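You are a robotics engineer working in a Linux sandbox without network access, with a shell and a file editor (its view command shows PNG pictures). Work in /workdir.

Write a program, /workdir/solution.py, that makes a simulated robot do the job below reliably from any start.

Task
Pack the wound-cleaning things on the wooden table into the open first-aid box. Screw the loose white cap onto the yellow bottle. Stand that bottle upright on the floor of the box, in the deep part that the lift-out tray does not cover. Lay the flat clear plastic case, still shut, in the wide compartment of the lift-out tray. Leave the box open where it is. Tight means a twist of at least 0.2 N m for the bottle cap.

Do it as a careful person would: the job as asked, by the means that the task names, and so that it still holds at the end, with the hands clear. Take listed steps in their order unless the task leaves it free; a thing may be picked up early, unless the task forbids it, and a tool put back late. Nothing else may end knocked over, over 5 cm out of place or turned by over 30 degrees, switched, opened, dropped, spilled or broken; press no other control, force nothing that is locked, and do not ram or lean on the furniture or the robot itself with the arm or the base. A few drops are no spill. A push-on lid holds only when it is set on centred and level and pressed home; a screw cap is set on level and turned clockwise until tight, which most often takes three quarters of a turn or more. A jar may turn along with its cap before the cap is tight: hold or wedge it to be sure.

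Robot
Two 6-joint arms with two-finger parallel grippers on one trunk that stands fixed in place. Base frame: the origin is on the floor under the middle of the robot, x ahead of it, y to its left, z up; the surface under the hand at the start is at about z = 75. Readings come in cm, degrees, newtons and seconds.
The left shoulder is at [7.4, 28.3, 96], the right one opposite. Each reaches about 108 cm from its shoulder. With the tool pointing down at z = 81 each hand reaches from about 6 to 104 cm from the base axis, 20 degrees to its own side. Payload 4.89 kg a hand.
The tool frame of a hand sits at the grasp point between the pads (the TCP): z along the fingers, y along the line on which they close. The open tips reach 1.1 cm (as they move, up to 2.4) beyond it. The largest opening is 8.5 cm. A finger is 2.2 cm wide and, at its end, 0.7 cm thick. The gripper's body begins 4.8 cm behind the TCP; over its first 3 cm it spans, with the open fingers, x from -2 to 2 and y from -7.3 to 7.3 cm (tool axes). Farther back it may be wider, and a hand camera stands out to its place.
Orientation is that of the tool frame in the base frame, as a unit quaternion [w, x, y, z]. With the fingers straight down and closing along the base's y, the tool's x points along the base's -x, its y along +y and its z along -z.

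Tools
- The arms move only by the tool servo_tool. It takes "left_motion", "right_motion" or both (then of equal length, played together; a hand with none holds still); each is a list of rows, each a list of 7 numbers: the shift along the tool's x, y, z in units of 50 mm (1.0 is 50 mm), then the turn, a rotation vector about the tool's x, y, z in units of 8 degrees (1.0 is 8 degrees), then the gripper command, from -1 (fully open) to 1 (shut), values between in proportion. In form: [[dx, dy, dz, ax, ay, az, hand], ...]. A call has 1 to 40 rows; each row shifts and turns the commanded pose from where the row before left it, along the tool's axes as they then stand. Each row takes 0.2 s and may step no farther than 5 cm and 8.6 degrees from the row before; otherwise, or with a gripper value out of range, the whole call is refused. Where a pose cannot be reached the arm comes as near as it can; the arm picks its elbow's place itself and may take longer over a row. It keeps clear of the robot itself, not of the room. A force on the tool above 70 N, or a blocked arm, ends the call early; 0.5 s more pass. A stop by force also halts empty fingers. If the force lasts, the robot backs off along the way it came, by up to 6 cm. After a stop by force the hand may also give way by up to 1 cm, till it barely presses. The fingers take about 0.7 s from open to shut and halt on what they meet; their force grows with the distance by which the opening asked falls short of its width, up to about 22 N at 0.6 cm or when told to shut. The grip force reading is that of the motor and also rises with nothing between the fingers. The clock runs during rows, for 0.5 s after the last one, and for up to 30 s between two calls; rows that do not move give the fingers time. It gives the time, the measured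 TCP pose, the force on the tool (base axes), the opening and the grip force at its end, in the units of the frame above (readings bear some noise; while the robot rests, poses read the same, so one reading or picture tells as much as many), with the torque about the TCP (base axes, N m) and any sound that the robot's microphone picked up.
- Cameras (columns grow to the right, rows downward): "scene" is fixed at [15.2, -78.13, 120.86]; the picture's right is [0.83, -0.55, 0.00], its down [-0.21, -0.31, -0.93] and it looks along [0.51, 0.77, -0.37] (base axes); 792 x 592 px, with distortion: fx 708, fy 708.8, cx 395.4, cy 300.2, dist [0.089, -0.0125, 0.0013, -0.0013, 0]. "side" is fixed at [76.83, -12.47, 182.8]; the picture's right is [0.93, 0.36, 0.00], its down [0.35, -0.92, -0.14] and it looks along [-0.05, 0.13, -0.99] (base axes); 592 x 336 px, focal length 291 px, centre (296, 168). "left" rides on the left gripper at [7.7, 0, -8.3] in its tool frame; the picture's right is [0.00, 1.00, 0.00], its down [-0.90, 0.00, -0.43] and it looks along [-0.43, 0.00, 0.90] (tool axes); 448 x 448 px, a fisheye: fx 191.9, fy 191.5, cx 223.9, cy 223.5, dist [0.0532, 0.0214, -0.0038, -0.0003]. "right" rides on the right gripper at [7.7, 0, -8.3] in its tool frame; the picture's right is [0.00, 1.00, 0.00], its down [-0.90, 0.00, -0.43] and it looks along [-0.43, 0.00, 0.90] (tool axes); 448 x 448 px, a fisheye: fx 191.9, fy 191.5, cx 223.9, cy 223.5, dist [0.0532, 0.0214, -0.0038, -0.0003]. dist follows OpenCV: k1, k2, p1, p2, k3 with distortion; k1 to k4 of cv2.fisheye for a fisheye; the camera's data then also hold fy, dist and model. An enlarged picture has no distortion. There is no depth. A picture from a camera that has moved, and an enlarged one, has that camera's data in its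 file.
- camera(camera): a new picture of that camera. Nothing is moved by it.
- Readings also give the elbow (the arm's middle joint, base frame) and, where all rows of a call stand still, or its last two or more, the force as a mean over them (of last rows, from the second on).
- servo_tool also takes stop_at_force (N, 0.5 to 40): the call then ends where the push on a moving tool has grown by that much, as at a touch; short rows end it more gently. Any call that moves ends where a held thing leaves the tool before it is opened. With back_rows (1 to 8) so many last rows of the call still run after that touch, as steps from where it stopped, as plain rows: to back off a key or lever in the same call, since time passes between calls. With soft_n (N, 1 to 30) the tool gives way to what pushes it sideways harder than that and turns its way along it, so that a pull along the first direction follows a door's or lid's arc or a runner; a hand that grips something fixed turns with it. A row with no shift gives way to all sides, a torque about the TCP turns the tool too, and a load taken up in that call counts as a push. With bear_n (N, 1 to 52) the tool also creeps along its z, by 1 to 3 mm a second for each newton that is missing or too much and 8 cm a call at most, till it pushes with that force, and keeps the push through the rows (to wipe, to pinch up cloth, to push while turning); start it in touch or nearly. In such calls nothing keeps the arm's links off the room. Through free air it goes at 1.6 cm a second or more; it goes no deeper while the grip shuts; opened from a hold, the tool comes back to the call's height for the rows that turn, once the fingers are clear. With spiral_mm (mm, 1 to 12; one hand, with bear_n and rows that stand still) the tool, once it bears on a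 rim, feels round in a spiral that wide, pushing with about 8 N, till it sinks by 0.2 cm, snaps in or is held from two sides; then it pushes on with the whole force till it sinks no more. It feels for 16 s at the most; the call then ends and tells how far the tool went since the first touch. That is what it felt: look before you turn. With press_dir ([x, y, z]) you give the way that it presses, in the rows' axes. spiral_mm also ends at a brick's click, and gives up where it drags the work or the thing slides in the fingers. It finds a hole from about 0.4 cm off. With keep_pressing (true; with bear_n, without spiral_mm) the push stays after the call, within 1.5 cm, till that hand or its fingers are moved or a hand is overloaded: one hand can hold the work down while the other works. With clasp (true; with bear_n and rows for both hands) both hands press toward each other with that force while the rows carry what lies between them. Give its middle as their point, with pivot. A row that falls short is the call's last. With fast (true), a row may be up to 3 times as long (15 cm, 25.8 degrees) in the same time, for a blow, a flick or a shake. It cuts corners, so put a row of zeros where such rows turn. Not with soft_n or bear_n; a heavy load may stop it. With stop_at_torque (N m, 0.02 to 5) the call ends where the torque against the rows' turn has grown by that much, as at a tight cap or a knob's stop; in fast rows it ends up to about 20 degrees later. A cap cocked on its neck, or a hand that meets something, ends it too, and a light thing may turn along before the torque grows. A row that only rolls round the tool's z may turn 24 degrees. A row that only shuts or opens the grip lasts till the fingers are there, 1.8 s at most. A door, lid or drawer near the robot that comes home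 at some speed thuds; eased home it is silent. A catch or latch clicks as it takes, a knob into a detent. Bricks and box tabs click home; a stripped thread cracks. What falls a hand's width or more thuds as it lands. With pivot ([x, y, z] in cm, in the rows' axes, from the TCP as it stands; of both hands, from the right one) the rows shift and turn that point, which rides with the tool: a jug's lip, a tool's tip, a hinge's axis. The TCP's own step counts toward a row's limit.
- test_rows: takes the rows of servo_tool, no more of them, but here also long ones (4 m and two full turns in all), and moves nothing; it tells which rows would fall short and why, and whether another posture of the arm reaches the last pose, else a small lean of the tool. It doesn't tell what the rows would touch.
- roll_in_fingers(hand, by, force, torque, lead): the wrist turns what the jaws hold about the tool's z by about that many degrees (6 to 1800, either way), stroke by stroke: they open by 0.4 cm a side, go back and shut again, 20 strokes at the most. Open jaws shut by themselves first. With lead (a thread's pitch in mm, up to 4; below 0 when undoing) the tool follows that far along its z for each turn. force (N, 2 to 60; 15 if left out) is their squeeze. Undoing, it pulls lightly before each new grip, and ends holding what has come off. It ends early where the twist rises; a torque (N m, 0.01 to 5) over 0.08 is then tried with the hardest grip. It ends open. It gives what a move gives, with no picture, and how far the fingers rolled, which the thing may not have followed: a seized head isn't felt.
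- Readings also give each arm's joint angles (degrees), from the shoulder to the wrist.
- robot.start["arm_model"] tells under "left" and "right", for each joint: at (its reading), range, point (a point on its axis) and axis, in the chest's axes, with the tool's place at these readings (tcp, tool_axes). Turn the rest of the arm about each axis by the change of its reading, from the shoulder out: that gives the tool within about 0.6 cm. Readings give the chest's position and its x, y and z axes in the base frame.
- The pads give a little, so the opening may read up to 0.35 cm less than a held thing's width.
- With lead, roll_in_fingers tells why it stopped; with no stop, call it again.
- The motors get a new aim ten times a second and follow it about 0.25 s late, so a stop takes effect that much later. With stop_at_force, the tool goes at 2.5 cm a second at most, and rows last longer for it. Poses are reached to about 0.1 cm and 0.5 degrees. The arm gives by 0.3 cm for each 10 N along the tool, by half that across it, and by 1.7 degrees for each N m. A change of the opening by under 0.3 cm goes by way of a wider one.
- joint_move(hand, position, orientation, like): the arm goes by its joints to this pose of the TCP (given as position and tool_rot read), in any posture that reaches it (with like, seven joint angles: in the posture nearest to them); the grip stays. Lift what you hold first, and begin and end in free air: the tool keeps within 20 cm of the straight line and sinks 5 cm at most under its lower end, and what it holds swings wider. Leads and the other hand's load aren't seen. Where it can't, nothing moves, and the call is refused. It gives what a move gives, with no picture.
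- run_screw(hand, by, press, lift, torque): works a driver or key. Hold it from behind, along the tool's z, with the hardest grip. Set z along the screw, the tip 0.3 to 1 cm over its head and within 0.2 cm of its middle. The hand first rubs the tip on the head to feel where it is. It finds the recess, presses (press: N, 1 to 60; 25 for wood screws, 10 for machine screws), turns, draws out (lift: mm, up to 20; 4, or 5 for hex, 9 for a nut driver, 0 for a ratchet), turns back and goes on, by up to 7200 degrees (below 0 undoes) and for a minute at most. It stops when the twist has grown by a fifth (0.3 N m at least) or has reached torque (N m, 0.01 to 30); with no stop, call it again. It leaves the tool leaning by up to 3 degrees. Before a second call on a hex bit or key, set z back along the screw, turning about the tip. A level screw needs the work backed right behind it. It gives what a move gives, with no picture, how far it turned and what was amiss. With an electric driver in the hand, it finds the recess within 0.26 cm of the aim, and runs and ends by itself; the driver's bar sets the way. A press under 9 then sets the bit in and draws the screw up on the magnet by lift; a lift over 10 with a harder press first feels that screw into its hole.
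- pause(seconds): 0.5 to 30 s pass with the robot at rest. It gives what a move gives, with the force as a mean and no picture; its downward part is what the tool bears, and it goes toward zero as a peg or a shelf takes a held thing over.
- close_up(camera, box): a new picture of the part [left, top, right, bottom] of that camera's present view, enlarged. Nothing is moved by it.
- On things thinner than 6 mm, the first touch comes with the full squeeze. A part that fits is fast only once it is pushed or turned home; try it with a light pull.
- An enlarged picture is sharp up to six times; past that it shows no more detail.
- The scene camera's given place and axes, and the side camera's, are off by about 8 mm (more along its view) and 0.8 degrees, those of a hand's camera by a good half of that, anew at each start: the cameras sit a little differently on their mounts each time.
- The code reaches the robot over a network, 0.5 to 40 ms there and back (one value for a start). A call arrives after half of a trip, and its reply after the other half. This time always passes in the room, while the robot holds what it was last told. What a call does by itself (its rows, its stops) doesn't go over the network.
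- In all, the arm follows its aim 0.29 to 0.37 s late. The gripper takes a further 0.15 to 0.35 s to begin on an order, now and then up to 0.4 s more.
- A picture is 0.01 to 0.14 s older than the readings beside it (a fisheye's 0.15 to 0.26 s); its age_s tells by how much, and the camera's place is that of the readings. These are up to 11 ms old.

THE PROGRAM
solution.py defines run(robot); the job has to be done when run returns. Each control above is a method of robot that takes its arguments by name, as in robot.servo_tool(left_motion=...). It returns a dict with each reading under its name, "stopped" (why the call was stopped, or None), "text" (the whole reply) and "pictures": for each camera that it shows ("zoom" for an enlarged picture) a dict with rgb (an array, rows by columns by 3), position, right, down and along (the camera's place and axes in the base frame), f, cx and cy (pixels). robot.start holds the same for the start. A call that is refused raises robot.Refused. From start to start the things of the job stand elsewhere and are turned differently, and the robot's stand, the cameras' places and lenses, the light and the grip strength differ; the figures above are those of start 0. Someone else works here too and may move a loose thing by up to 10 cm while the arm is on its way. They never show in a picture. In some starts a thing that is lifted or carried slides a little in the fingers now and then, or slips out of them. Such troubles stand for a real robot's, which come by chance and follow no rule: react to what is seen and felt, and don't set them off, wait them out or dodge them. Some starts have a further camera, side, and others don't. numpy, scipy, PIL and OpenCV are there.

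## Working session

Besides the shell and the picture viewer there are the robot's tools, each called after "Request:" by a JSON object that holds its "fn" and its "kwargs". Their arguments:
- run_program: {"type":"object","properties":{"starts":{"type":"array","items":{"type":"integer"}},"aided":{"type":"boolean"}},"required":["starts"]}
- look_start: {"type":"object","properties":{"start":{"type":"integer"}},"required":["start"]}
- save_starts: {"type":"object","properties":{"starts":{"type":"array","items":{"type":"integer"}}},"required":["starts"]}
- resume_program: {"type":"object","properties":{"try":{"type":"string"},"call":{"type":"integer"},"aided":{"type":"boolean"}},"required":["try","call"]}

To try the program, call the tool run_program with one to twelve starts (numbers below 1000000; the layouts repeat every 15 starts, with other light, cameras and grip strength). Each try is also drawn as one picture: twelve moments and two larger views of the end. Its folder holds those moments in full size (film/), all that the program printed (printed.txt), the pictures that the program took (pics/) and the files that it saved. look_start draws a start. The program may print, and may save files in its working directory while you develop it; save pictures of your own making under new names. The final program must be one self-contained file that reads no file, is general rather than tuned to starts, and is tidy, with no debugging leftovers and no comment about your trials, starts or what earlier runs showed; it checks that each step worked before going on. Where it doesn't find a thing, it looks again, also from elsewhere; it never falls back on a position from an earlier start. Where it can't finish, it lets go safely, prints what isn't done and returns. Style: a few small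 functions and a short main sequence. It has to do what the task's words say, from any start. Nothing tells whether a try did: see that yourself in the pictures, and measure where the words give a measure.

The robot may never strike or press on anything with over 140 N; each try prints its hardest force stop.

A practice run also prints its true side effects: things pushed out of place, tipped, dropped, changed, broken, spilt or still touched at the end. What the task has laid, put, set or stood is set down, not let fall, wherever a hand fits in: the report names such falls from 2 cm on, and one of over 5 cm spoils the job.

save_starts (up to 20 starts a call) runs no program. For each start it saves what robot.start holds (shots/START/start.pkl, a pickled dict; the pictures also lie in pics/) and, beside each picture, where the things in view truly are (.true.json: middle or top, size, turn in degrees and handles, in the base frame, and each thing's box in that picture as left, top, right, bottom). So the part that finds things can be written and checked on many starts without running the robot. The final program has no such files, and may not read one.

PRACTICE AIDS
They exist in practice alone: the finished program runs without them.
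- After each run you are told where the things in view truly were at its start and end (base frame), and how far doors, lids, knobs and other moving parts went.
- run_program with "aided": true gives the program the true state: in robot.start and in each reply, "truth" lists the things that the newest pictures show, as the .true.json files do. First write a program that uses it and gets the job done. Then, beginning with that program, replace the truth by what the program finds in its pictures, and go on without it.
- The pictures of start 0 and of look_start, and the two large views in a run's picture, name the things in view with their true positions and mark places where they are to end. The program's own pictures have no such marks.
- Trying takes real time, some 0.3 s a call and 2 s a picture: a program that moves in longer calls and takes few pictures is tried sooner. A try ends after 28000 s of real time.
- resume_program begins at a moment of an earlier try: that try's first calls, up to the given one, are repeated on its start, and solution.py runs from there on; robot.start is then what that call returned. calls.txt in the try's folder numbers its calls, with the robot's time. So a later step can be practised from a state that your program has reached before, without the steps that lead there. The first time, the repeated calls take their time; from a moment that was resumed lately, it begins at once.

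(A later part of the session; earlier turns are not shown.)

Request:
{"fn": "run_program", "kwargs": {"starts": [42,43,44,45,46,47,48,49,50,51,52,53]}}

```text
start 42: the program ran to its end; ended at 494 s after 273 calls; force stops 0; side effects: none; picture: runs/018_start42/film.png
truly, at the start (base frame, cm): antiseptic bottle middle [63.2, 2.4, 79.7], turned 1.0 degrees; first-aid box well top [95.6, 3.3, 75.3], turned -89.0 degrees; clear plastic case middle [69.0, -46.3, 76.1], turned -163.0 degrees; wide tray well top [95.3, 16.4, 81.8], turned -89.0 degrees; bottle cap middle [67.0, 17.9, 75.9], turned -90.0 degrees; alcohol swab sachet middle [69.6, -32.3, 75.2]; iodine swab sachet middle [72.0, -28.1, 75.8]; alcohol swab sachet middle [72.5, -27.5, 75.2]; paper scrap middle [72.8, -18.3, 75.4]; long wrapped bandage middle [66.6, -6.6, 76.2]; clear case lid middle [69.0, -46.4, 77.8], turned to -0.0 degrees (shut 0.0, open 95.0)
truly, at the end (base frame, cm): antiseptic bottle middle [93.9, 3.0, 80.0], turned 1.0 degrees; first-aid box well top [95.6, 3.3, 75.3], turned -89.0 degrees; clear plastic case middle [95.1, 16.4, 82.9], turned -179.0 degrees; wide tray well top [95.3, 16.3, 81.7], turned -89.0 degrees; alcohol swab sachet middle [69.6, -32.3, 75.2]; iodine swab sachet middle [72.0, -28.1, 75.8]; alcohol swab sachet middle [72.5, -27.5, 75.2]; paper scrap middle [72.8, -18.3, 75.4]; long gauze roll middle [81.9, 29.0, 76.3]; short wrapped bandage middle [82.1, -20.5, 76.3]; long wrapped bandage middle [66.6, -6.6, 76.2]
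truly, parts that move: clear case lid turns from 0 (shut) to 95 (open) degrees: -0 at the start, -0 to -0 on the way, -0 at the end; first-aid box lid turns from 0 (shut) to 90 (open) degrees: 96.8 at the start, 96.8 to 96.8 on the way, 96.8 at the end; red latch turns from 0 (shut) to 70 (open) degrees: 70.1 at the start, 70.1 to 70.1 on the way, 70.1 at the end; red carry handle turns from 0 (shut) to 90 (open) degrees: 0.4 at the start, 0.4 to 0.5 on the way, 0.5 at the end
The cap is tight at 0.35 N m.
The job is done.

start 43: the program ran to its end; ended at 562 s after 316 calls; force stops 0; side effects: none; picture: runs/018_start43/film.png
truly, at the start (base frame, cm): antiseptic bottle middle [72.2, -1.7, 79.7], turned -111.0 degrees; first-aid box well top [90.6, 3.3, 75.3], turned -89.0 degrees; clear plastic case middle [73.4, -42.5, 76.1], turned -157.0 degrees; wide tray well top [90.3, 16.4, 81.8], turned -89.0 degrees; iodine swab sachet middle [67.0, -28.1, 75.8]; alcohol swab sachet middle [67.5, -27.5, 75.2]; alcohol swab sachet middle [64.6, -32.3, 75.2]; paper scrap middle [67.8, -18.3, 75.4]; long gauze roll middle [76.9, 29.0, 76.3]; short wrapped bandage middle [77.1, -20.5, 76.3]; clear case lid middle [73.4, -42.6, 77.8], turned to -0.0 degrees (shut 0.0, open 95.0); bottle cap middle [62.0, 17.9, 75.9], turned -90.0 degrees; bottle cap middle [90.4, -17.9, 85.7], turned -140.0 degrees; short gauze roll middle [80.2, 24.2, 76.4]; torn foil wrapper middle [71.2, -11.9, 75.3]; plaster tape roll middle [84.7, 30.0, 76.2], turned 132.0 degrees
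truly, at the end (base frame, cm): antiseptic bottle middle [89.8, 3.0, 80.0], turned -111.0 degrees; first-aid box well top [90.6, 3.3, 75.3], turned -89.0 degrees; clear plastic case middle [90.2, 15.9, 82.9], turned -179.0 degrees; wide tray well top [90.3, 16.3, 81.7], turned -89.0 degrees; alcohol swab sachet middle [64.6, -32.3, 75.2]; iodine swab sachet middle [67.0, -28.1, 75.8]; alcohol swab sachet middle [67.5, -27.5, 75.2]; paper scrap middle [67.8, -18.3, 75.4]; long gauze roll middle [76.9, 29.0, 76.3]; short wrapped bandage middle [77.1, -20.5, 76.3]; torn foil wrapper middle [71.2, -11.9, 75.3]; short gauze roll middle [80.2, 24.2, 76.4]; long wrapped bandage middle [61.6, -6.6, 76.2]; plaster tape roll middle [84.7, 30.0, 76.2], turned 132.0 degrees
truly, parts that move: clear case lid turns from 0 (shut) to 95 (open) degrees: -0 at the start, -0 to -0 on the way, -0 at the end; red latch turns from 0 (shut) to 70 (open) degrees: 70.1 at the start, 70.1 to 70.1 on the way, 70.1 at the end; first-aid box lid turns from 0 (shut) to 90 (open) degrees: 96.8 at the start, 96.8 to 96.8 on the way, 96.8 at the end; red carry handle turns from 0 (shut) to 90 (open) degrees: 0.4 at the start, 0.4 to 0.5 on the way, 0.5 at the end
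The cap is tight at 0.34 N m.
Beginning the step again: the case is not seen where it should be.
The job is done.

start 44: the program ran to its end; ended at 593 s after 325 calls; force stops 0; side effects: none; picture: runs/018_start44/film.png
truly, at the start (base frame, cm): antiseptic bottle middle [60.0, 28.7, 79.7], turned -178.0 degrees; first-aid box well top [95.6, 3.3, 75.3], turned -89.0 degrees; clear plastic case middle [79.5, -46.1, 76.1], turned 76.0 degrees; wide tray well top [95.3, 16.4, 81.8], turned -89.0 degrees; long wrapped bandage middle [66.6, -6.6, 76.2]; paper scrap middle [72.8, -18.3, 75.4]; torn foil wrapper middle [76.2, -11.9, 75.3]; torn paper sleeve middle [79.1, -8.6, 75.4]; iodine swab sachet middle [72.0, -28.1, 75.8]; alcohol swab sachet middle [72.5, -27.5, 75.2]; bottle cap middle [67.0, 17.9, 75.9], turned -90.0 degrees; alcohol swab sachet middle [69.6, -32.3, 75.2]; short wrapped bandage middle [82.1, -20.5, 76.3]
truly, at the end (base frame, cm): antiseptic bottle middle [94.8, 3.0, 80.0], turned -177.0 degrees; first-aid box well top [95.6, 3.3, 75.3], turned -89.0 degrees; clear plastic case middle [95.0, 16.2, 82.9], turned 3.0 degrees; wide tray well top [95.3, 16.3, 81.7], turned -89.0 degrees; alcohol swab sachet middle [69.6, -32.3, 75.2]; iodine swab sachet middle [72.0, -28.1, 75.8]; alcohol swab sachet middle [72.5, -27.5, 75.2]; paper scrap middle [72.8, -18.3, 75.4]; long gauze roll middle [81.9, 29.0, 76.3]; short wrapped bandage middle [82.1, -20.5, 76.3]; long wrapped bandage middle [66.6, -6.6, 76.2]
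truly, parts that move: clear case lid turns from 0 (shut) to 95 (open) degrees: -0 at the start, -0 to -0 on the way, -0 at the end; first-aid box lid turns from 0 (shut) to 90 (open) degrees: 96.8 at the start, 96.8 to 96.8 on the way, 96.8 at the end; red latch turns from 0 (shut) to 70 (open) degrees: 70.1 at the start, 70.1 to 70.1 on the way, 70.1 at the end; red carry handle turns from 0 (shut) to 90 (open) degrees: 0.4 at the start, 0.4 to 0.5 on the way, 0.5 at the end; carton flap turns from 0 (shut) to 88 (open) degrees: -0 at the start, -0 to -0 on the way, -0 at the end
The cap is tight at 0.34 N m.
Beginning the step again: the capped bottle was set down on the way.
The job is done.

start 45: the program ran to its end; ended at 1010 s after 576 calls; force stops 0; side effects: none; picture: runs/018_start45/film.png
truly, at the start (base frame, cm): antiseptic bottle middle [54.8, 4.3, 79.7], turned -70.0 degrees; first-aid box well top [90.6, 8.3, 75.3], turned -89.0 degrees; clear plastic case middle [64.7, -42.4, 76.1], turned -71.0 degrees; wide tray well top [90.3, 21.4, 81.8], turned -89.0 degrees; bottle cap middle [62.0, 22.9, 75.9], turned -90.0 degrees; paper scrap middle [67.8, -13.3, 75.4]; long wrapped bandage middle [61.6, -1.6, 76.2]; iodine swab sachet middle [67.0, -23.1, 75.8]; alcohol swab sachet middle [67.5, -22.5, 75.2]; alcohol swab sachet middle [64.6, -27.3, 75.2]; torn foil wrapper middle [71.2, -6.9, 75.3]; short wrapped bandage middle [77.1, -15.5, 76.3]; torn paper sleeve middle [74.1, -3.6, 75.4]; long gauze roll middle [76.9, 34.0, 76.3]; clear case lid middle [64.7, -42.4, 77.8], turned to -0.0 degrees (shut 0.0, open 95.0); short gauze roll middle [80.2, 29.2, 76.4]
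truly, at the end (base frame, cm): antiseptic bottle middle [89.1, 8.0, 80.0], turned -101.0 degrees; first-aid box well top [90.6, 8.3, 75.3], turned -89.0 degrees; clear plastic case middle [90.2, 21.1, 82.9], turned 0.0 degrees; wide tray well top [90.3, 21.3, 81.7], turned -89.0 degrees; alcohol swab sachet middle [64.6, -27.3, 75.2]; iodine swab sachet middle [67.0, -23.1, 75.8]; alcohol swab sachet middle [67.5, -22.5, 75.2]; long gauze roll middle [76.9, 34.0, 76.3]; paper scrap middle [67.8, -13.3, 75.4]; short gauze roll middle [80.2, 29.2, 76.4]; short wrapped bandage middle [77.1, -15.5, 76.3]; plaster tape roll middle [84.7, 35.0, 76.2], turned 132.0 degrees; plaster tape roll middle [85.4, 30.8, 76.2], turned 132.0 degrees
truly, parts that move: clear case lid turns from 0 (shut) to 95 (open) degrees: -0 at the start, -0 to -0 on the way, -0 at the end; red latch turns from 0 (shut) to 70 (open) degrees: 70.1 at the start, 70.1 to 70.1 on the way, 70.1 at the end; first-aid box lid turns from 0 (shut) to 90 (open) degrees: 96.8 at the start, 96.8 to 96.8 on the way, 96.8 at the end; red carry handle turns from 0 (shut) to 90 (open) degrees: 0.4 at the start, 0.4 to 0.5 on the way, 0.5 at the end; carton flap turns from 0 (shut) to 88 (open) degrees: -0 at the start, -0 to -0 on the way, -0 at the end
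The cap is tight at 0.36 N m.
Beginning the step again: the thing has slipped from the fingers.
Beginning the step again: the case is not seen where it should be.
Beginning the step again: the thing has slipped from the fingers.
Beginning the step again: the thing has slipped from the fingers.
Beginning the step again: the thing has slipped from the fingers.
Beginning the step again: the thing has slipped from the fingers.
The job is done.

start 46: the program ran to its end; ended at 602 s after 342 calls; force stops 0; side effects: none; picture: runs/018_start46/film.png
truly, at the start (base frame, cm): antiseptic bottle middle [55.7, 20.2, 79.7], turned -43.0 degrees; first-aid box well top [90.6, 8.3, 75.3], turned -89.0 degrees; clear plastic case middle [88.5, -27.7, 76.1], turned -87.0 degrees; wide tray well top [90.3, 21.4, 81.8], turned -89.0 degrees; long gauze roll middle [76.9, 34.0, 76.3]; long wrapped bandage middle [61.6, -1.6, 76.2]; short gauze roll middle [80.2, 29.2, 76.4]; plaster tape roll middle [84.7, 35.0, 76.2], turned 132.0 degrees; plaster tape roll middle [85.4, 30.8, 76.2], turned 132.0 degrees; paper scrap middle [67.8, -13.3, 75.4]; bottle cap middle [62.0, 22.9, 75.9], turned -90.0 degrees; torn foil wrapper middle [71.2, -6.9, 75.3]; iodine swab sachet middle [67.0, -23.1, 75.8]; lift-out tray middle [90.4, 19.4, 83.1], turned -89.0 degrees; torn paper sleeve middle [74.1, -3.6, 75.4]; alcohol swab sachet middle [67.5, -22.5, 75.2]
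truly, at the end (base frame, cm): antiseptic bottle middle [89.3, 8.1, 80.0], turned -42.0 degrees; first-aid box well top [90.6, 8.3, 75.3], turned -89.0 degrees; clear plastic case middle [90.4, 21.2, 82.9], turned 0.0 degrees; wide tray well top [90.3, 21.3, 81.7], turned -89.0 degrees; alcohol swab sachet middle [64.6, -27.3, 75.2]; iodine swab sachet middle [67.0, -23.1, 75.8]; alcohol swab sachet middle [67.5, -22.5, 75.2]; long gauze roll middle [76.9, 34.0, 76.3]; paper scrap middle [67.8, -13.3, 75.4]; short gauze roll middle [80.2, 29.2, 76.4]; short wrapped bandage middle [77.1, -15.5, 76.3]; plaster tape roll middle [84.7, 35.0, 76.2], turned 132.0 degrees; plaster tape roll middle [85.4, 30.8, 76.2], turned 132.0 degrees
truly, parts that move: red latch turns from 0 (shut) to 70 (open) degrees: 70.1 at the start, 70.1 to 70.1 on the way, 70.1 at the end; first-aid box lid turns from 0 (shut) to 90 (open) degrees: 96.8 at the start, 96.8 to 96.8 on the way, 96.8 at the end; clear case lid turns from 0 (shut) to 95 (open) degrees: -0 at the start, -0 to -0 on the way, -0 at the end; red carry handle turns from 0 (shut) to 90 (open) degrees: 0.4 at the start, 0.4 to 0.5 on the way, 0.5 at the end
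The cap is tight at 0.36 N m.
Beginning the step again: the case is not seen where it should be.
The job is done.

start 47: the program ran to its end; ended at 495 s after 273 calls; force stops 0; side effects: none; picture: runs/018_start47/film.png
truly, at the start (base frame, cm): antiseptic bottle middle [66.5, 31.5, 79.7], turned -134.0 degrees; first-aid box well top [90.6, 8.3, 75.3], turned -89.0 degrees; clear plastic case middle [57.7, -15.5, 76.1], turned -83.0 degrees; wide tray well top [90.3, 21.4, 81.8], turned -89.0 degrees; clear case lid middle [57.8, -15.5, 77.8], turned to -0.0 degrees (shut 0.0, open 95.0); paper scrap middle [67.8, -13.3, 75.4]; long wrapped bandage middle [61.6, -1.6, 76.2]; torn foil wrapper middle [71.2, -6.9, 75.3]; iodine swab sachet middle [67.0, -23.1, 75.8]; alcohol swab sachet middle [67.5, -22.5, 75.2]; short wrapped bandage middle [77.1, -15.5, 76.3]; torn paper sleeve middle [74.1, -3.6, 75.4]; alcohol swab sachet middle [64.6, -27.3, 75.2]; bottle cap middle [90.4, -12.9, 85.7], turned -140.0 degrees; alcohol bottle middle [90.4, -12.9, 80.6], turned -140.0 degrees; paper scrap middle [83.7, 0.4, 75.3]
truly, at the end (base frame, cm): antiseptic bottle middle [89.4, 8.1, 80.0], turned -133.0 degrees; first-aid box well top [90.6, 8.3, 75.3], turned -89.0 degrees; clear plastic case middle [90.5, 21.2, 82.9], turned 2.0 degrees; wide tray well top [90.3, 21.3, 81.7], turned -89.0 degrees; alcohol swab sachet middle [64.6, -27.3, 75.2]; iodine swab sachet middle [67.0, -23.1, 75.8]; alcohol swab sachet middle [67.5, -22.5, 75.2]; long gauze roll middle [76.9, 34.0, 76.3]; paper scrap middle [67.8, -13.3, 75.4]; short gauze roll middle [80.2, 29.2, 76.4]; short wrapped bandage middle [77.1, -15.5, 76.3]; plaster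 tape roll middle [84.7, 35.0, 76.2], turned 132.0 degrees; plaster tape roll middle [85.4, 30.8, 76.2], turned 132.0 degrees
truly, parts that move: clear case lid turns from 0 (shut) to 95 (open) degrees: -0 at the start, -0 to -0 on the way, -0 at the end; red latch turns from 0 (shut) to 70 (open) degrees: 70.1 at the start, 70.1 to 70.1 on the way, 70.1 at the end; first-aid box lid turns from 0 (shut) to 90 (open) degrees: 96.8 at the start, 96.8 to 96.8 on the way, 96.8 at the end; red carry handle turns from 0 (shut) to 90 (open) degrees: 0.4 at the start, 0.4 to 0.5 on the way, 0.5 at the end
The cap is tight at 0.33 N m.
The job is done.

start 48: the program ran to its end; ended at 491 s after 272 calls; force stops 0; side effects: none; picture: runs/018_start48/film.png
truly, at the start (base frame, cm): antiseptic bottle middle [56.4, 28.1, 79.7], turned 130.0 degrees; first-aid box well top [90.6, 3.3, 75.3], turned -89.0 degrees; clear plastic case middle [54.4, -27.0, 76.1], turned 129.0 degrees; wide tray well top [90.3, 16.4, 81.8], turned -89.0 degrees; bottle cap middle [62.0, 17.9, 75.9], turned -90.0 degrees; long wrapped bandage middle [61.6, -6.6, 76.2]; long gauze roll middle [76.9, 29.0, 76.3]; clear case lid middle [54.3, -27.0, 77.8], turned to -0.0 degrees (shut 0.0, open 95.0); paper scrap middle [67.8, -18.3, 75.4]; short gauze roll middle [80.2, 24.2, 76.4]; torn foil wrapper middle [71.2, -11.9, 75.3]; plaster tape roll middle [84.7, 30.0, 76.2], turned 132.0 degrees; iodine swab sachet middle [67.0, -28.1, 75.8]; torn paper sleeve middle [74.1, -8.6, 75.4]; alcohol swab sachet middle [67.5, -27.5, 75.2]; plaster tape roll middle [85.4, 25.8, 76.2], turned 132.0 degrees
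truly, at the end (base frame, cm): antiseptic bottle middle [89.7, 3.1, 80.0], turned 131.0 degrees; first-aid box well top [90.6, 3.3, 75.3], turned -89.0 degrees; clear plastic case middle [90.2, 15.8, 82.9], turned -178.0 degrees; wide tray well top [90.3, 16.3, 81.7], turned -89.0 degrees; alcohol swab sachet middle [64.6, -32.3, 75.2]; iodine swab sachet middle [67.0, -28.1, 75.8]; alcohol swab sachet middle [67.5, -27.5, 75.2]; paper scrap middle [67.8, -18.3, 75.4]; long gauze roll middle [76.9, 29.0, 76.3]; short wrapped bandage middle [77.1, -20.5, 76.3]; torn foil wrapper middle [71.2, -11.9, 75.3]; short gauze roll middle [80.2, 24.2, 76.4]; long wrapped bandage middle [61.6, -6.6, 76.2]; plaster tape roll middle [84.7, 30.0, 76.2], turned 132.0 degrees
truly, parts that move: clear case lid turns from 0 (shut) to 95 (open) degrees: -0 at the start, -0 to -0 on the way, -0 at the end; red latch turns from 0 (shut) to 70 (open) degrees: 70.1 at the start, 70.1 to 70.1 on the way, 70.1 at the end; first-aid box lid turns from 0 (shut) to 90 (open) degrees: 96.8 at the start, 96.8 to 96.8 on the way, 96.8 at the end; red carry handle turns from 0 (shut) to 90 (open) degrees: 0.4 at the start, 0.4 to 0.5 on the way, 0.5 at the end
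The cap is tight at 0.34 N m.
The job is done.

start 49: the program ran to its end; ended at 509 s after 273 calls; force stops 0; side effects: none; picture: runs/018_start49/film.png
truly, at the start (base frame, cm): antiseptic bottle middle [50.7, 28.8, 79.7], turned 147.0 degrees; first-aid box well top [85.6, 8.3, 75.3], turned -89.0 degrees; clear plastic case middle [76.3, -28.7, 76.1], turned 154.0 degrees; wide tray well top [85.3, 21.4, 81.8], turned -89.0 degrees; long wrapped bandage middle [56.6, -1.6, 76.2]; paper scrap middle [62.8, -13.3, 75.4]; torn foil wrapper middle [66.2, -6.9, 75.3]; long gauze roll middle [71.9, 34.0, 76.3]; torn paper sleeve middle [69.1, -3.6, 75.4]; iodine swab sachet middle [62.0, -23.1, 75.8]; short wrapped bandage middle [72.1, -15.5, 76.3]; alcohol swab sachet middle [62.5, -22.5, 75.2]; bottle cap middle [85.4, -12.9, 85.7], turned -140.0 degrees; short gauze roll middle [75.2, 29.2, 76.4]; plaster tape roll middle [79.7, 35.0, 76.2], turned 132.0 degrees; plaster tape roll middle [80.4, 30.8, 76.2], turned 132.0 degrees
truly, at the end (base frame, cm): antiseptic bottle middle [84.3, 8.0, 80.0], turned 149.0 degrees; first-aid box well top [85.6, 8.3, 75.3], turned -89.0 degrees; clear plastic case middle [85.3, 21.4, 82.9], turned -179.0 degrees; wide tray well top [85.3, 21.3, 81.7], turned -89.0 degrees; alcohol swab sachet middle [59.6, -27.3, 75.2]; iodine swab sachet middle [62.0, -23.1, 75.8]; alcohol swab sachet middle [62.5, -22.5, 75.2]; long gauze roll middle [71.9, 34.0, 76.3]; short gauze roll middle [75.2, 29.2, 76.4]; plaster tape roll middle [79.7, 35.0, 76.2], turned 132.0 degrees; paper scrap middle [62.8, -13.3, 75.4]; short wrapped bandage middle [72.1, -15.5, 76.3]; plaster tape roll middle [80.4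, 30.8, 76.2], turned 132.0 degrees; cough syrup carton middle [87.1, -42.0, 77.1], turned -90.0 degrees; clear case lid middle [85.3, 21.3, 84.5], turned to -0.0 degrees (shut 0.0, open 95.0); bottle cap middle [85.4, -12.9, 85.7], turned -140.0 degrees
truly, parts that move: clear case lid turns from 0 (shut) to 95 (open) degrees: -0 at the start, -0 to -0 on the way, -0 at the end; red latch turns from 0 (shut) to 70 (open) degrees: 70.1 at the start, 70.1 to 70.1 on the way, 70.1 at the end; first-aid box lid turns from 0 (shut) to 90 (open) degrees: 96.8 at the start, 96.8 to 96.8 on the way, 96.8 at the end; red carry handle turns from 0 (shut) to 90 (open) degrees: 0.4 at the start, 0.4 to 0.5 on the way, 0.5 at the end
The cap is tight at 0.35 N m.
The job is done.

start 50: the program ran to its end; ended at 730 s after 407 calls; force stops 0; side effects: none; picture: runs/018_start50/film.png
truly, at the start (base frame, cm): antiseptic bottle middle [68.5, 5.4, 79.7], turned -172.0 degrees; first-aid box well top [90.6, 8.3, 75.3], turned -89.0 degrees; clear plastic case middle [81.5, -28.3, 76.1], turned 29.0 degrees; wide tray well top [90.3, 21.4, 81.8], turned -89.0 degrees; bottle cap middle [62.0, 22.9, 75.9], turned -90.0 degrees; iodine swab sachet middle [67.0, -23.1, 75.8]; paper scrap middle [67.8, -13.3, 75.4]; alcohol swab sachet middle [67.5, -22.5, 75.2]; alcohol swab sachet middle [64.6, -27.3, 75.2]; long wrapped bandage middle [61.6, -1.6, 76.2]; torn foil wrapper middle [71.2, -6.9, 75.3]; short wrapped bandage middle [77.1, -15.5, 76.3]; long gauze roll middle [76.9, 34.0, 76.3]; torn paper sleeve middle [74.1, -3.6, 75.4]; short gauze roll middle [80.2, 29.2, 76.4]; clear case lid middle [81.5, -28.3, 77.8], turned to -0.0 degrees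 (shut 0.0, open 95.0)
truly, at the end (base frame, cm): antiseptic bottle middle [89.2, 8.2, 80.0], turned -171.0 degrees; first-aid box well top [90.6, 8.3, 75.3], turned -89.0 degrees; clear plastic case middle [90.3, 21.2, 82.9], turned 0.0 degrees; wide tray well top [90.3, 21.3, 81.7], turned -89.0 degrees; alcohol swab sachet middle [64.6, -27.3, 75.2]; iodine swab sachet middle [67.0, -23.1, 75.8]; alcohol swab sachet middle [67.5, -22.5, 75.2]; long gauze roll middle [76.9, 34.0, 76.3]; paper scrap middle [67.8, -13.3, 75.4]; short gauze roll middle [80.2, 29.2, 76.4]; short wrapped bandage middle [77.1, -15.5, 76.3]; plaster tape roll middle [84.7, 35.0, 76.2], turned 132.0 degrees; plaster tape roll middle [85.4, 30.8, 76.2], turned 132.0 degrees
truly, parts that move: clear case lid turns from 0 (shut) to 95 (open) degrees: -0 at the start, -0 to -0 on the way, -0 at the end; red latch turns from 0 (shut) to 70 (open) degrees: 70.1 at the start, 70.1 to 70.1 on the way, 70.1 at the end; first-aid box lid turns from 0 (shut) to 90 (open) degrees: 96.8 at the start, 96.8 to 96.8 on the way, 96.8 at the end; red carry handle turns from 0 (shut) to 90 (open) degrees: 0.4 at the start, 0.4 to 0.5 on the way, 0.5 at the end; carton flap turns from 0 (shut) to 88 (open) degrees: -0 at the start, -0 to -0 on the way, -0 at the end
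Beginning the step again: the cap does not go onto the neck.
The cap is tight at 0.36 N m.
Beginning the step again: the capped bottle was set down on the way.
The job is done.

start 51: the program crashed; ended at 58 s after 35 calls; force stops 0; side effects: none; picture: runs/018_start51/film.png
truly, at the start (base frame, cm): antiseptic bottle middle [80.7, 21.1, 79.7], turned -77.0 degrees; first-aid box well top [95.6, 8.3, 75.3], turned -89.0 degrees; clear plastic case middle [61.0, -41.6, 76.1], turned 102.0 degrees; wide tray well top [95.3, 21.4, 81.8], turned -89.0 degrees; bottle cap middle [67.0, 22.9, 75.9], turned -90.0 degrees; long wrapped bandage middle [66.6, -1.6, 76.2]; paper scrap middle [72.8, -13.3, 75.4]; long gauze roll middle [81.9, 34.0, 76.3]; iodine swab sachet middle [72.0, -23.1, 75.8]; alcohol swab sachet middle [72.5, -22.5, 75.2]; alcohol swab sachet middle [69.6, -27.3, 75.2]; torn foil wrapper middle [76.2, -6.9, 75.3]; short gauze roll middle [85.2, 29.2, 76.4]; clear case lid middle [60.9, -41.6, 77.8], turned to -0.0 degrees (shut 0.0, open 95.0); short wrapped bandage middle [82.1, -15.5, 76.3]; torn paper sleeve middle [79.1, -3.6, 75.4]
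truly, at the end (base frame, cm): antiseptic bottle middle [80.7, 21.1, 79.7], turned -77.0 degrees; first-aid box well top [95.6, 8.3, 75.3], turned -89.0 degrees; clear plastic case middle [61.0, -41.6, 76.1], turned 102.0 degrees; wide tray well top [95.3, 21.4, 81.8], turned -89.0 degrees; clear case lid middle [60.9, -41.6, 77.8], turned to -0.0 degrees (shut 0.0, open 95.0); alcohol swab sachet middle [69.6, -27.3, 75.2]; bottle cap middle [67.0, 22.9, 75.9], turned -90.0 degrees; iodine swab sachet middle [72.0, -23.1, 75.8]; alcohol swab sachet middle [72.5, -22.5, 75.2]; long gauze roll middle [81.9, 34.0, 76.3]; paper scrap middle [72.8, -13.3, 75.4]
truly, parts that move: clear case lid turns from 0 (shut) to 95 (open) degrees: -0 at the start, -0 to -0 on the way, -0 at the end
Traceback (most recent call last):
  File "solution.py", line 705, in run
    attempt(step, left, right)
    ~~~~~~~^^^^^^^^^^^^^^^^^^^
  File "solution.py", line 687, in attempt
    step(left, right, left.look_around(shift) + right.look_around(shift))
                                                ~~~~~~~~~~~~~~~~~^^^^^^^
  File "solution.py", line 454, in look_around
    self.calibration = self.calibration or (mount_error(pictures), wood_hues(pictures))
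                                            ~~~~~~~~~~~^^^^^^^^^^
  File "solution.py", line 195, in mount_error
    pairs = [(a, b, *table_matches(a, b)) for a, b in itertools.combinations(pictures, 2)]
                     ~~~~~~~~~~~~~^^^^^^
  File "solution.py", line 185, in table_matches
    there = cv2.calcOpticalFlowPyrLK(*grains, here, None, winSize=(15, 15), maxLevel=2)[0]
            ~~~~~~~~~~~~~~~~~~~~~~~~^^^^^^^^^^^^^^^^^^^^^^^^^^^^^^^^^^^^^^^^^^^^^^^^^^^
cv2.error: OpenCV(4.12.0) /io/opencv/modules/video/src/lkpyramid.cpp:1281: error: (-215:Assertion failed) (npoints = prevPtsMat.checkVector(2, CV_32F, true)) >= 0 in function 'calc'

start 52: the program ran to its end; ended at 498 s after 274 calls; force stops 0; side effects: none; picture: runs/018_start52/film.png
truly, at the start (base frame, cm): antiseptic bottle middle [52.8, 11.5, 79.7], turned -113.0 degrees; first-aid box well top [85.6, 8.3, 75.3], turned -89.0 degrees; clear plastic case middle [57.6, -41.6, 76.1], turned 57.0 degrees; wide tray well top [85.3, 21.4, 81.8], turned -89.0 degrees; iodine swab sachet middle [62.0, -23.1, 75.8]; alcohol swab sachet middle [62.5, -22.5, 75.2]; alcohol swab sachet middle [59.6, -27.3, 75.2]; paper scrap middle [62.8, -13.3, 75.4]; bottle cap middle [57.0, 22.9, 75.9], turned -90.0 degrees; short wrapped bandage middle [72.1, -15.5, 76.3]; clear case lid middle [57.5, -41.5, 77.8], turned to -0.0 degrees (shut 0.0, open 95.0); torn foil wrapper middle [66.2, -6.9, 75.3]; long wrapped bandage middle [56.6, -1.6, 76.2]; bottle cap middle [85.4, -12.9, 85.7], turned -140.0 degrees; torn paper sleeve middle [69.1, -3.6, 75.4]; long gauze roll middle [71.9, 34.0, 76.3]
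truly, at the end (base frame, cm): antiseptic bottle middle [84.4, 8.2, 80.0], turned -116.0 degrees; first-aid box well top [85.6, 8.3, 75.3], turned -89.0 degrees; clear plastic case middle [85.2, 21.0, 82.9], turned 2.0 degrees; wide tray well top [85.3, 21.3, 81.7], turned -89.0 degrees; alcohol swab sachet middle [59.6, -27.3, 75.2]; iodine swab sachet middle [62.0, -23.1, 75.8]; alcohol swab sachet middle [62.5, -22.5, 75.2]; long gauze roll middle [71.9, 34.0, 76.3]; short gauze roll middle [75.2, 29.2, 76.4]; paper scrap middle [62.8, -13.3, 75.4]; plaster tape roll middle [79.7, 35.0, 76.2], turned 132.0 degrees; short wrapped bandage middle [72.1, -15.5, 76.3]; plaster tape roll middle [80.4, 30.8, 76.2], turned 132.0 degrees; cough syrup carton middle [87.1, -42.0, 77.1], turned -90.0 degrees; clear case lid middle [85.2, 21.0, 84.5], turned to -0.0 degrees (shut 0.0, open 95.0); bottle cap middle [85.4, -12.9, 85.7], turned -140.0 degrees
truly, parts that move: clear case lid turns from 0 (shut) to 95 (open) degrees: -0 at the start, -0 to -0 on the way, -0 at the end; red latch turns from 0 (shut) to 70 (open) degrees: 70.1 at the start, 70.1 to 70.1 on the way, 70.1 at the end; first-aid box lid turns from 0 (shut) to 90 (open) degrees: 96.8 at the start, 96.8 to 96.8 on the way, 96.8 at the end; red carry handle turns from 0 (shut) to 90 (open) degrees: 0.4 at the start, 0.4 to 0.5 on the way, 0.5 at the end
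The cap is tight at 0.37 N m.
The job is done.

start 53: the program ran to its end; ended at 506 s after 272 calls; force stops 0; side effects: none; picture: runs/018_start53/film.png
truly, at the start (base frame, cm): antiseptic bottle middle [54.5, 19.3, 79.7], turned 174.0 degrees; first-aid box well top [90.6, 8.3, 75.3], turned -89.0 degrees; clear plastic case middle [64.2, -35.2, 76.1], turned 139.0 degrees; wide tray well top [90.3, 21.4, 81.8], turned -89.0 degrees; iodine swab sachet middle [67.0, -23.1, 75.8]; alcohol swab sachet middle [67.5, -22.5, 75.2]; clear case lid middle [64.2, -35.2, 77.8], turned to -0.0 degrees (shut 0.0, open 95.0); alcohol swab sachet middle [64.6, -27.3, 75.2]; paper scrap middle [67.8, -13.3, 75.4]; short wrapped bandage middle [77.1, -15.5, 76.3]; bottle cap middle [90.4, -12.9, 85.7], turned -140.0 degrees; torn foil wrapper middle [71.2, -6.9, 75.3]; alcohol bottle middle [90.4, -12.9, 80.6], turned -140.0 degrees; torn paper sleeve middle [74.1, -3.6, 75.4]; long wrapped bandage middle [61.6, -1.6, 76.2]; long gauze roll middle [76.9, 34.0, 76.3]
truly, at the end (base frame, cm): antiseptic bottle middle [89.4, 8.1, 80.0], turned 175.0 degrees; first-aid box well top [90.6, 8.3, 75.3], turned -89.0 degrees; clear plastic case middle [90.1, 20.9, 82.9], turned -178.0 degrees; wide tray well top [90.3, 21.3, 81.7], turned -89.0 degrees; alcohol swab sachet middle [64.6, -27.3, 75.2]; iodine swab sachet middle [67.0, -23.1, 75.8]; alcohol swab sachet middle [67.5, -22.5, 75.2]; long gauze roll middle [76.9, 34.0, 76.3]; paper scrap middle [67.8, -13.3, 75.4]; short gauze roll middle [80.2, 29.2, 76.4]; short wrapped bandage middle [77.1, -15.5, 76.3]; plaster tape roll middle [84.7, 35.0, 76.2], turned 132.0 degrees; plaster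 tape roll middle [85.4, 30.8, 76.2], turned 132.0 degrees
truly, parts that move: clear case lid turns from 0 (shut) to 95 (open) degrees: -0 at the start, -0 to -0 on the way, -0 at the end; red latch turns from 0 (shut) to 70 (open) degrees: 70.1 at the start, 70.1 to 70.1 on the way, 70.1 at the end; first-aid box lid turns from 0 (shut) to 90 (open) degrees: 96.8 at the start, 96.8 to 96.8 on the way, 96.8 at the end; red carry handle turns from 0 (shut) to 90 (open) degrees: 0.4 at the start, 0.4 to 0.5 on the way, 0.5 at the end
The cap is tight at 0.34 N m.
The job is done.
```

```bash
cd /workdir && ls runs/018_start51 runs/018_start51/pics | head -40; cat runs/018_start51/pics/*right.json | head -c 700; echo; head -5 runs/018_start45/calls.txt | cut -c1-400; grep -n -i "left the tool" runs/018_start45/calls.txt | cut -c1-400
```

```text
runs/018_start51:
calls.txt
film
film.png
pics
printed.txt
solution.py

runs/018_start51/pics:
000_left.json
000_left.png
000_right.json
000_right.png
000_scene.json
000_scene.png
000_side.json
000_side.png
007_left.json
007_left.png
011_left.json
011_left.png
015_left.json
015_left.png
018_left.json
018_left.png
022_left.json
022_left.png
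027_right.json
027_right.png
031_right.json
031_right.png
034_right.json
034_right.png
038_right.json
038_right.png
042_right.json
042_right.png
{"position": [47.22, -13.68, 117.37], "right": [-0.0001, 1.0, 0.0005], "down": [0.9031, -0.0001, 0.4295], "along": [0.4295, 0.0005, -0.9031], "f": 191.9, "cx": 223.9, "cy": 223.5, "fy": 191.5, "dist": [0.0532, 0.0214, -0.0038, -0.0003], "model": "fisheye", "age_s": 0.205}{"position": [63.3, -22.12, 102.72], "right": [0.9401, 0.3408, -0.0014], "down": [0.3289, -0.9062, 0.2658], "along": [0.0893, -0.2504, -0.964], "f": 191.9, "cx": 223.9, "cy": 223.5, "fy": 191.5, "dist": [0.0532, 0.0214, -0.0038, -0.0003], "model": "fisheye", "age_s": 0.228}{"position": [63.27, -21.87, 102.64], "right": [-0.0026, 1.0, -0.0014], "down": [0.9623, 0.0028, 0.2717], "along": [0.2717, -0.0007, -0.9623], "f": 191.9,
1 2.9 s servo_tool
2 4.2 s servo_tool
3 5.1 s servo_tool
4 8.4 s servo_tool
5 9.6 s pause
```

```bash
cd /workdir; cat src/a_head.py src/b_sight.py
```

```text
"""Cap the yellow bottle, stand it in the first-aid box and lay the clear case in the tray.

Things are found by fitting their outlines to the pictures of the two hand cameras. A step that
goes wrong is begun again from a fresh look at the table.
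Lengths are in cm and angles in degrees, in the base frame unless said otherwise.
"""
import itertools
from contextlib import suppress
from dataclasses import dataclass

import cv2
import numpy as np
from scipy import ndimage, sparse
from scipy.optimize import least_squares
from scipy.sparse.csgraph import dijkstra
from scipy.spatial import ConvexHull
from scipy.spatial.transform import Rotation

TABLE = 75.0
UP = np.array([0.0, 0.0, 1.0])
CELL = 0.5
MAP = np.stack(np.meshgrid(np.arange(20, 112, CELL), np.arange(-70, 65, CELL), [TABLE],
                           indexing="ij"), -1)[:, :, 0]


class Trouble(Exception):
    """The step in hand has gone wrong."""


def check(condition, otherwise):
    if not condition:
        raise Trouble(otherwise)


def turn(axes, angles):
    return Rotation.from_euler(axes, angles, degrees=True).as_matrix()


def placed(points, pose):
    """Points of a thing whose pose is (x, y, z of its foot, yaw, pitch, roll)."""
    return points @ turn("ZYX", pose[3:]).T + pose[:3]


def pose_at(offset, pose):
    """The pose of something that is set square to a thing, at an offset in the thing's axes."""
    return np.r_[placed(offset, pose), pose[3:]]


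def apart(first, second):
    return np.linalg.norm(first[:2] - second[:2])


# ---------------------------------------------------------------- shapes of the things

@dataclass(frozen=True)
class Thing:
    name: str
    parts: tuple      # convex parts, the largest first: (points, the image that shows them)
    doubt: float      # a fit counts if more than this share of the outline is borne out
    yaws: int = 0     # how far it may be turned either way; 0 for a round thing

    @property
    def round(self):
        return self.yaws == 0


def lathed(*profile):
    """Points on rings given as (radius, z)."""
    angles = np.radians(np.arange(5, 360, 10))
    return np.array([(r * np.cos(a), r * np.sin(a), z) for r, z in profile for a in angles])


def oblong(*profile):
    """Points on rounded rectangles given as (length, width, corner radius, z)."""
    return np.array([point + np.sign(point) * (length / 2 - r, width / 2 - r, 0)
                     for length, width, r, z in profile for point in lathed((r, z))])


BODY = lathed((1.95, 0), (2.15, 0.5), (2.15, 6), (1.9, 6.8), (1.5, 7.4), (1, 7.9))
NECK = lathed((0.97, 7.8), (0.97, 9.4))
SCREWED_HOME = 8.0    # height of the cap's lower edge on the bottle
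TOP = lathed((1.43, SCREWED_HOME), (1.43, 9.7))
SHELL = oblong((11.95, 5.95, 0.8, 0), (12.25, 6.3, 1, 2.3), (12.25, 6.3, 1, 2.65))
LID = oblong((12, 6.1, 1, 2), (12, 6.1, 1, 2.4))
TUB = oblong((14, 21.5, 3, 0), (17.6, 25.5, 4.6, 9.5), (17.6, 25.5, 4.6, 10.05))

BOTTLE = Thing("bottle", ((BODY, "yellow"), (NECK, "yellow")), 0.33)
CAPPED = Thing("capped bottle", ((BODY, "yellow"), (TOP, "pale")), 0.33)
CAP = Thing("cap", ((lathed((1.44, 0), (1.44, 1.7)), "pale"),), 0.75)
CASE = Thing("case", ((SHELL, "grey"),), 0.55, yaws=90)
BOX = Thing("box", ((TUB, "pale"),), 0.15, yaws=40)
PACKED_BOTTLE = Thing("bottle in the box", ((BODY, "warmer"), (TOP, "pale")), 0.38)
HELD_CASE = Thing("case in the hand", ((SHELL, "bluer"),), 0.4, yaws=90)
PACKED_CASE = Thing("case in the tray", ((LID, "bluer"),), 0.45, yaws=90)


# ---------------------------------------------------------------- seeing

class Lens:
    """A hand camera where a picture was taken; fix is its mount's shift and turn."""

    def __init__(self, picture, fix):
        axes = np.array([picture["right"], picture["down"], picture["along"]])
        self.position = np.array(picture["position"]) + fix[:3] @ axes
        self.axes = Rotation.from_rotvec(fix[3:], degrees=True).as_matrix() @ axes
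        self.focal = np.array([picture["f"], picture["fy"]])
        self.centre = np.array([picture["cx"], picture["cy"]])
        self.dist = np.array(picture["dist"])

    def project(self, points):
        local = (points - self.position) @ self.axes.T
        off = np.linalg.norm(local[..., :2], axis=-1, keepdims=True) + 1e-9
        angle = np.arctan2(off, local[..., 2:])
        bent = angle * np.polyval([*self.dist[::-1], 1], angle ** 2)
        return local[..., :2] / off * bent * self.focal + self.centre

    def on_plane(self, pixels, z):
        flat = cv2.fisheye.undistortPoints(((pixels - self.centre) / self.focal)[None],
                                           np.eye(3), self.dist)[0]
        rays = np.c_[flat, np.ones(len(flat))] @ self.axes
        return self.position + rays * (z - self.position[2]) / rays[:, 2:]


def sample(image, pixels):
    return cv2.remap(image, pixels.astype(np.float32), None, cv2.INTER_LINEAR,
                     borderValue=np.nan)


def unhidden(picture, gap):
    """The pixels that lie inside the image circle and clear of the gripper."""
    v, u = np.indices(picture["rgb"].shape[:2]) - np.c_[[picture["cy"], picture["cx"]]][..., None]
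    fingers = (v > 13) & (abs(u) > 9 * gap - 10)
    return ~fingers & (v < 100) & (np.hypot(u, v) < 214)


def hues(picture):
    """Blue against red and green, and red against green."""
    red, green, blue = np.moveaxis(picture["rgb"].astype(np.float32) + 3, -1, 0)
    return np.stack([2 * blue / (red + green), red / green], -1)


def wood_hues(pictures):
    middle = np.concatenate([hues(p)[60:230, 110:340].reshape(-1, 2) for p in pictures])
    warm = middle[middle[:, 0] < 1.2 * np.percentile(middle[:, 0], 30)]
    return np.median(warm, 0)


class View(Lens):
    """A picture as images that are about 1 on a thing and 0 on what lies behind it.

    "pale", "grey" (pale but not green) and "yellow" show things on the wood; "bluer" and "warmer"
    show things in the white box.
    """

    def __init__(self, picture, gap, fix, wood):
        super().__init__(picture, fix)
        pale, red = np.moveaxis(hues(picture) / wood - 1, -1, 0)
        red = cv2.GaussianBlur(red, (0, 0), 1.2)
        label = np.clip(pale, 0, 0.6) * np.clip((red + 0.06) / 0.05, 0, 1)
        yellow = np.maximum(np.clip(-pale, 0, 0.6) * (red > -0.2), label)
        hidden = np.where(unhidden(picture, gap), 0, np.nan)
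        tint = pale - np.median(np.append(pale[pale + hidden > 0.8], 1))
        bluer = ndimage.grey_closing(cv2.GaussianBlur(tint, (0, 0), 1), 7)
        images = {"pale": pale, "grey": pale * np.clip((red + 0.3) / 0.08, 0, 1),
                  "yellow": ndimage.grey_closing(yellow, 5) / 0.6,
                  "bluer": np.clip(6 * bluer, 0, 1), "warmer": np.clip(-2 * tint, 0, 1)}
        self.images = {name: np.float32(image + hidden) for name, image in images.items()}


def table_matches(first, second):
    """Pixels at which two pictures show the same spots of the table."""
    step = 0.15
    x, y = first["position"][:2]
    grid = np.stack(np.meshgrid(np.arange(x - 35, x + 35, step), np.arange(y - 40, y + 40, step),
                                [TABLE + 0.3], indexing="ij"), -1)[:, :, 0]
    lenses, grains, mask = [Lens(p, np.zeros(6)) for p in (first, second)], [], True
    for picture, lens in zip((first, second), lenses):
        pixels = lens.project(grid)
        grey = np.log(np.nan_to_num(sample(picture["rgb"].mean(-1), pixels)) + 8)
        grain = cv2.GaussianBlur(grey, (0, 0), 0.8) - cv2.GaussianBlur(grey, (0, 0), 5)
        grains.append(np.clip(128 + 300 * grain, 0, 255).astype(np.uint8))
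        mask = mask & (sample(np.float32(unhidden(picture, 0)), pixels) == 1)
    mask = cv2.erode(mask.astype(np.uint8), np.ones((21, 21)))
    here = cv2.goodFeaturesToTrack(grains[0], 300, 0.002, 5, mask=mask, blockSize=7)
    there = cv2.calcOpticalFlowPyrLK(*grains, here, None, winSize=(15, 15), maxLevel=2)[0]
    patches = [[cv2.getRectSubPix(grain, (15, 15), spot[0].tolist()) for spot in spots]
               for grain, spots in zip(grains, (here, there))]
    alike = [cv2.matchTemplate(a, b, cv2.TM_CCOEFF_NORMED)[0, 0] > 0.8 for a, b in zip(*patches)]
    return [lens.project(grid[0, 0] + np.pad(spots[alike, 0, ::-1] * step, ((0, 0), (0, 1))))
            for lens, spots in zip(lenses, (here, there))]


def mount_error(pictures):
    """The camera's shift and turn on its mount that make the pictures agree on the table."""
    pairs = [(a, b, *table_matches(a, b)) for a, b in itertools.combinations(pictures, 2)]

    def misses(fix):
        return np.concatenate([Lens(b, fix).project(Lens(a, fix).on_plane(p, TABLE + 0.3)) - q
                               for a, b, p, q in pairs if len(p)]).ravel()

    fix = least_squares(misses, np.zeros(6), loss="soft_l1", f_scale=0.3).x
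    return least_squares(misses, fix, loss="cauchy", f_scale=0.2).x


def outline(view, thing, pose):
    """For each part: its colour, spots on the thing's outline, and the outline's normals there."""
    pixels = [view.project(placed(points, pose)) for points, _ in thing.parts]
    hulls = [ConvexHull(p) for p in pixels]
    spacing = sum(hull.area for hull in hulls) / 100
    for (points, colour), hull in zip(thing.parts, hulls):
        corners = np.r_[hull.vertices, hull.vertices[0]]
        sides = np.diff(hull.points[corners], axis=0)
        lengths = np.linalg.norm(sides, axis=1, keepdims=True)
        along = np.interp(np.arange(spacing / 2, hull.area, spacing),
                          np.r_[0, lengths.cumsum()], range(len(corners)))
        side, share = along.astype(int), along[:, None] % 1
        spots = points[corners[side]] * (1 - share) + points[corners[side + 1]] * share
        normals = (sides / lengths)[side, ::-1] * (1, -1)
        at = np.c_[view.project(placed(spots, pose)), np.ones(len(spots))]
        free = np.all([(at @ h.equations.T).max(1) > (-9 if h is hull else 1) for h in hulls], 0)
        if free.any():
            yield colour, spots[free], normals[free]


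def edges(view, colour, spots, normals, pose, reach):
    """The picture's edges within reach of these spots; which spots show, and which lie on one."""
    pixels = view.project(placed(spots, pose))
    scale = view.focal[0] / np.linalg.norm(placed(spots, pose) - view.position, axis=1).mean()
    steps = np.arange(-reach * scale - 4, reach * scale + 4, 0.25)
    profiles = sample(view.images[colour], pixels[:, None] + steps[:, None] * normals[:, None])
    slopes = -4 * ndimage.gaussian_filter1d(profiles, 4, axis=1, order=1, truncate=2.5)[:, 10:-10]
    steps = steps[10:-10]
    seen = np.isfinite(slopes[:, len(steps) // 2])
    slopes = np.nan_to_num(slopes) * (1 - 0.4 * (steps / steps[0]) ** 2)
    offsets, found = steps[slopes.argmax(1)], seen & (slopes.max(1) > 0.07)
    targets = pixels + offsets[:, None] * normals
    close = found & (abs(offsets) < 0.5 + 0.08 * scale)
    return (view, spots[found], targets[found], normals[found], scale), seen.sum(), close.sum()


def fit(views, thing, pose, free=None, within=1.5):
    """Fit the thing's outline; gives the pose and the share of the outline that is borne out."""
    pose = np.array(pose, float)
    free = list(free or ((0, 1) if thing.round else (0, 1, 3)))

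    def misses(values):
        pose[free] = values
        return np.concatenate([((view.project(placed(spots, pose)) - targets) * normals).sum(1)
                               / scale for view, spots, targets, normals, scale in found])

    for reach in (*np.geomspace(within, 0.15, 5), None):
        found, seen, close = zip(*[edges(view, *part, pose, reach or 0.3)
                                   for view in views for part in outline(view, thing, pose)])
        if sum(len(f[1]) for f in found) < 20:
            return pose, 0.0
        if reach:
            pose[free] = least_squares(misses, pose[free], loss="cauchy", f_scale=reach / 4,
                                       max_nfev=12).x
    return pose, sum(close) / max(sum(seen), 40)


def top_view(views, colour, z):
    """Mean of an image over the map at a height; NaN where no picture shows it."""
    layers = [sample(view.images[colour], view.project(MAP + z * UP)) for view in views]
    return np.ma.masked_invalid(layers).mean(0).filled(np.nan)


def table_top(views):
    """The cells of the map that lie within the outline of the wood."""
    wooden = ndimage.binary_opening(top_view(views, "pale", 0) < 0.5, iterations=4)
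    labels = ndimage.label(wooden)[0]
    return filled(np.argwhere(labels == np.bincount(labels[wooden]).argmax()), MAP.shape[:2])


def filled(cells, shape):
    """An image that is true within the convex hull of some (row, column) points."""
    hull = cv2.convexHull(np.round(cells[:, ::-1]).astype(np.int32))
    return cv2.fillConvexPoly(np.zeros(shape, np.uint8), hull, 1) > 0


def guesses(views, thing):
    """The poses on the table at which the pictures look most like the thing, and how much."""
    points, colour = thing.parts[0]
    layers = [top_view(views, colour, z) for z in np.linspace(0.2, 0.9, 4) * points[:, 2].max()]
    match = np.float32(np.clip(np.nan_to_num(layers), 0, 1).mean(0) * table_top(views))
    yaws, scores = range(-thing.yaws, thing.yaws + 1, 10), []
    for yaw in yaws:
        inside = filled(placed(points, np.r_[0, 0, 0, yaw, 0, 0])[:, :2] / CELL + 40, (81, 81))
        away = ndimage.distance_transform_edt(~inside) * CELL
        around = (away > 0.4) & (away < 1.6)
        scores.append(cv2.filter2D(match, -1, inside / inside.sum() - around / around.sum()))
    best = np.max(scores, 0)
    peaks = np.argwhere((best == ndimage.maximum_filter(best, 7)) & (best > 0.55 * best.max()))
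    peaks = sorted(map(tuple, peaks), key=lambda cell: -best[cell])[:8]
    return [(np.r_[MAP[cell], yaws[np.argmax([s[cell] for s in scores])], 0, 0], best[cell])
            for cell in peaks]


def locate(views, thing):
    """The thing's pose on the table, or None if the pictures don't show it."""
    within = max(1.5, thing.parts[0][0][:, :2].max() / 3)
    best, best_score = None, 0
    for guess, likeness in guesses(views, thing):
        pose, support = fit(views, thing, guess, within=within)
        if support > thing.doubt and support * likeness > best_score:
            best, best_score = pose, support * likeness
    return best


def confirm(view, thing, pose, within=1.5, free=None):
    """The thing's exact pose, which must be near the expected one."""
    seen, support = fit([view], thing, pose, free, within)
    check(support > thing.doubt and apart(seen, pose) < within,
          f"the {thing.name} is not seen where it should be")
    return seen
```

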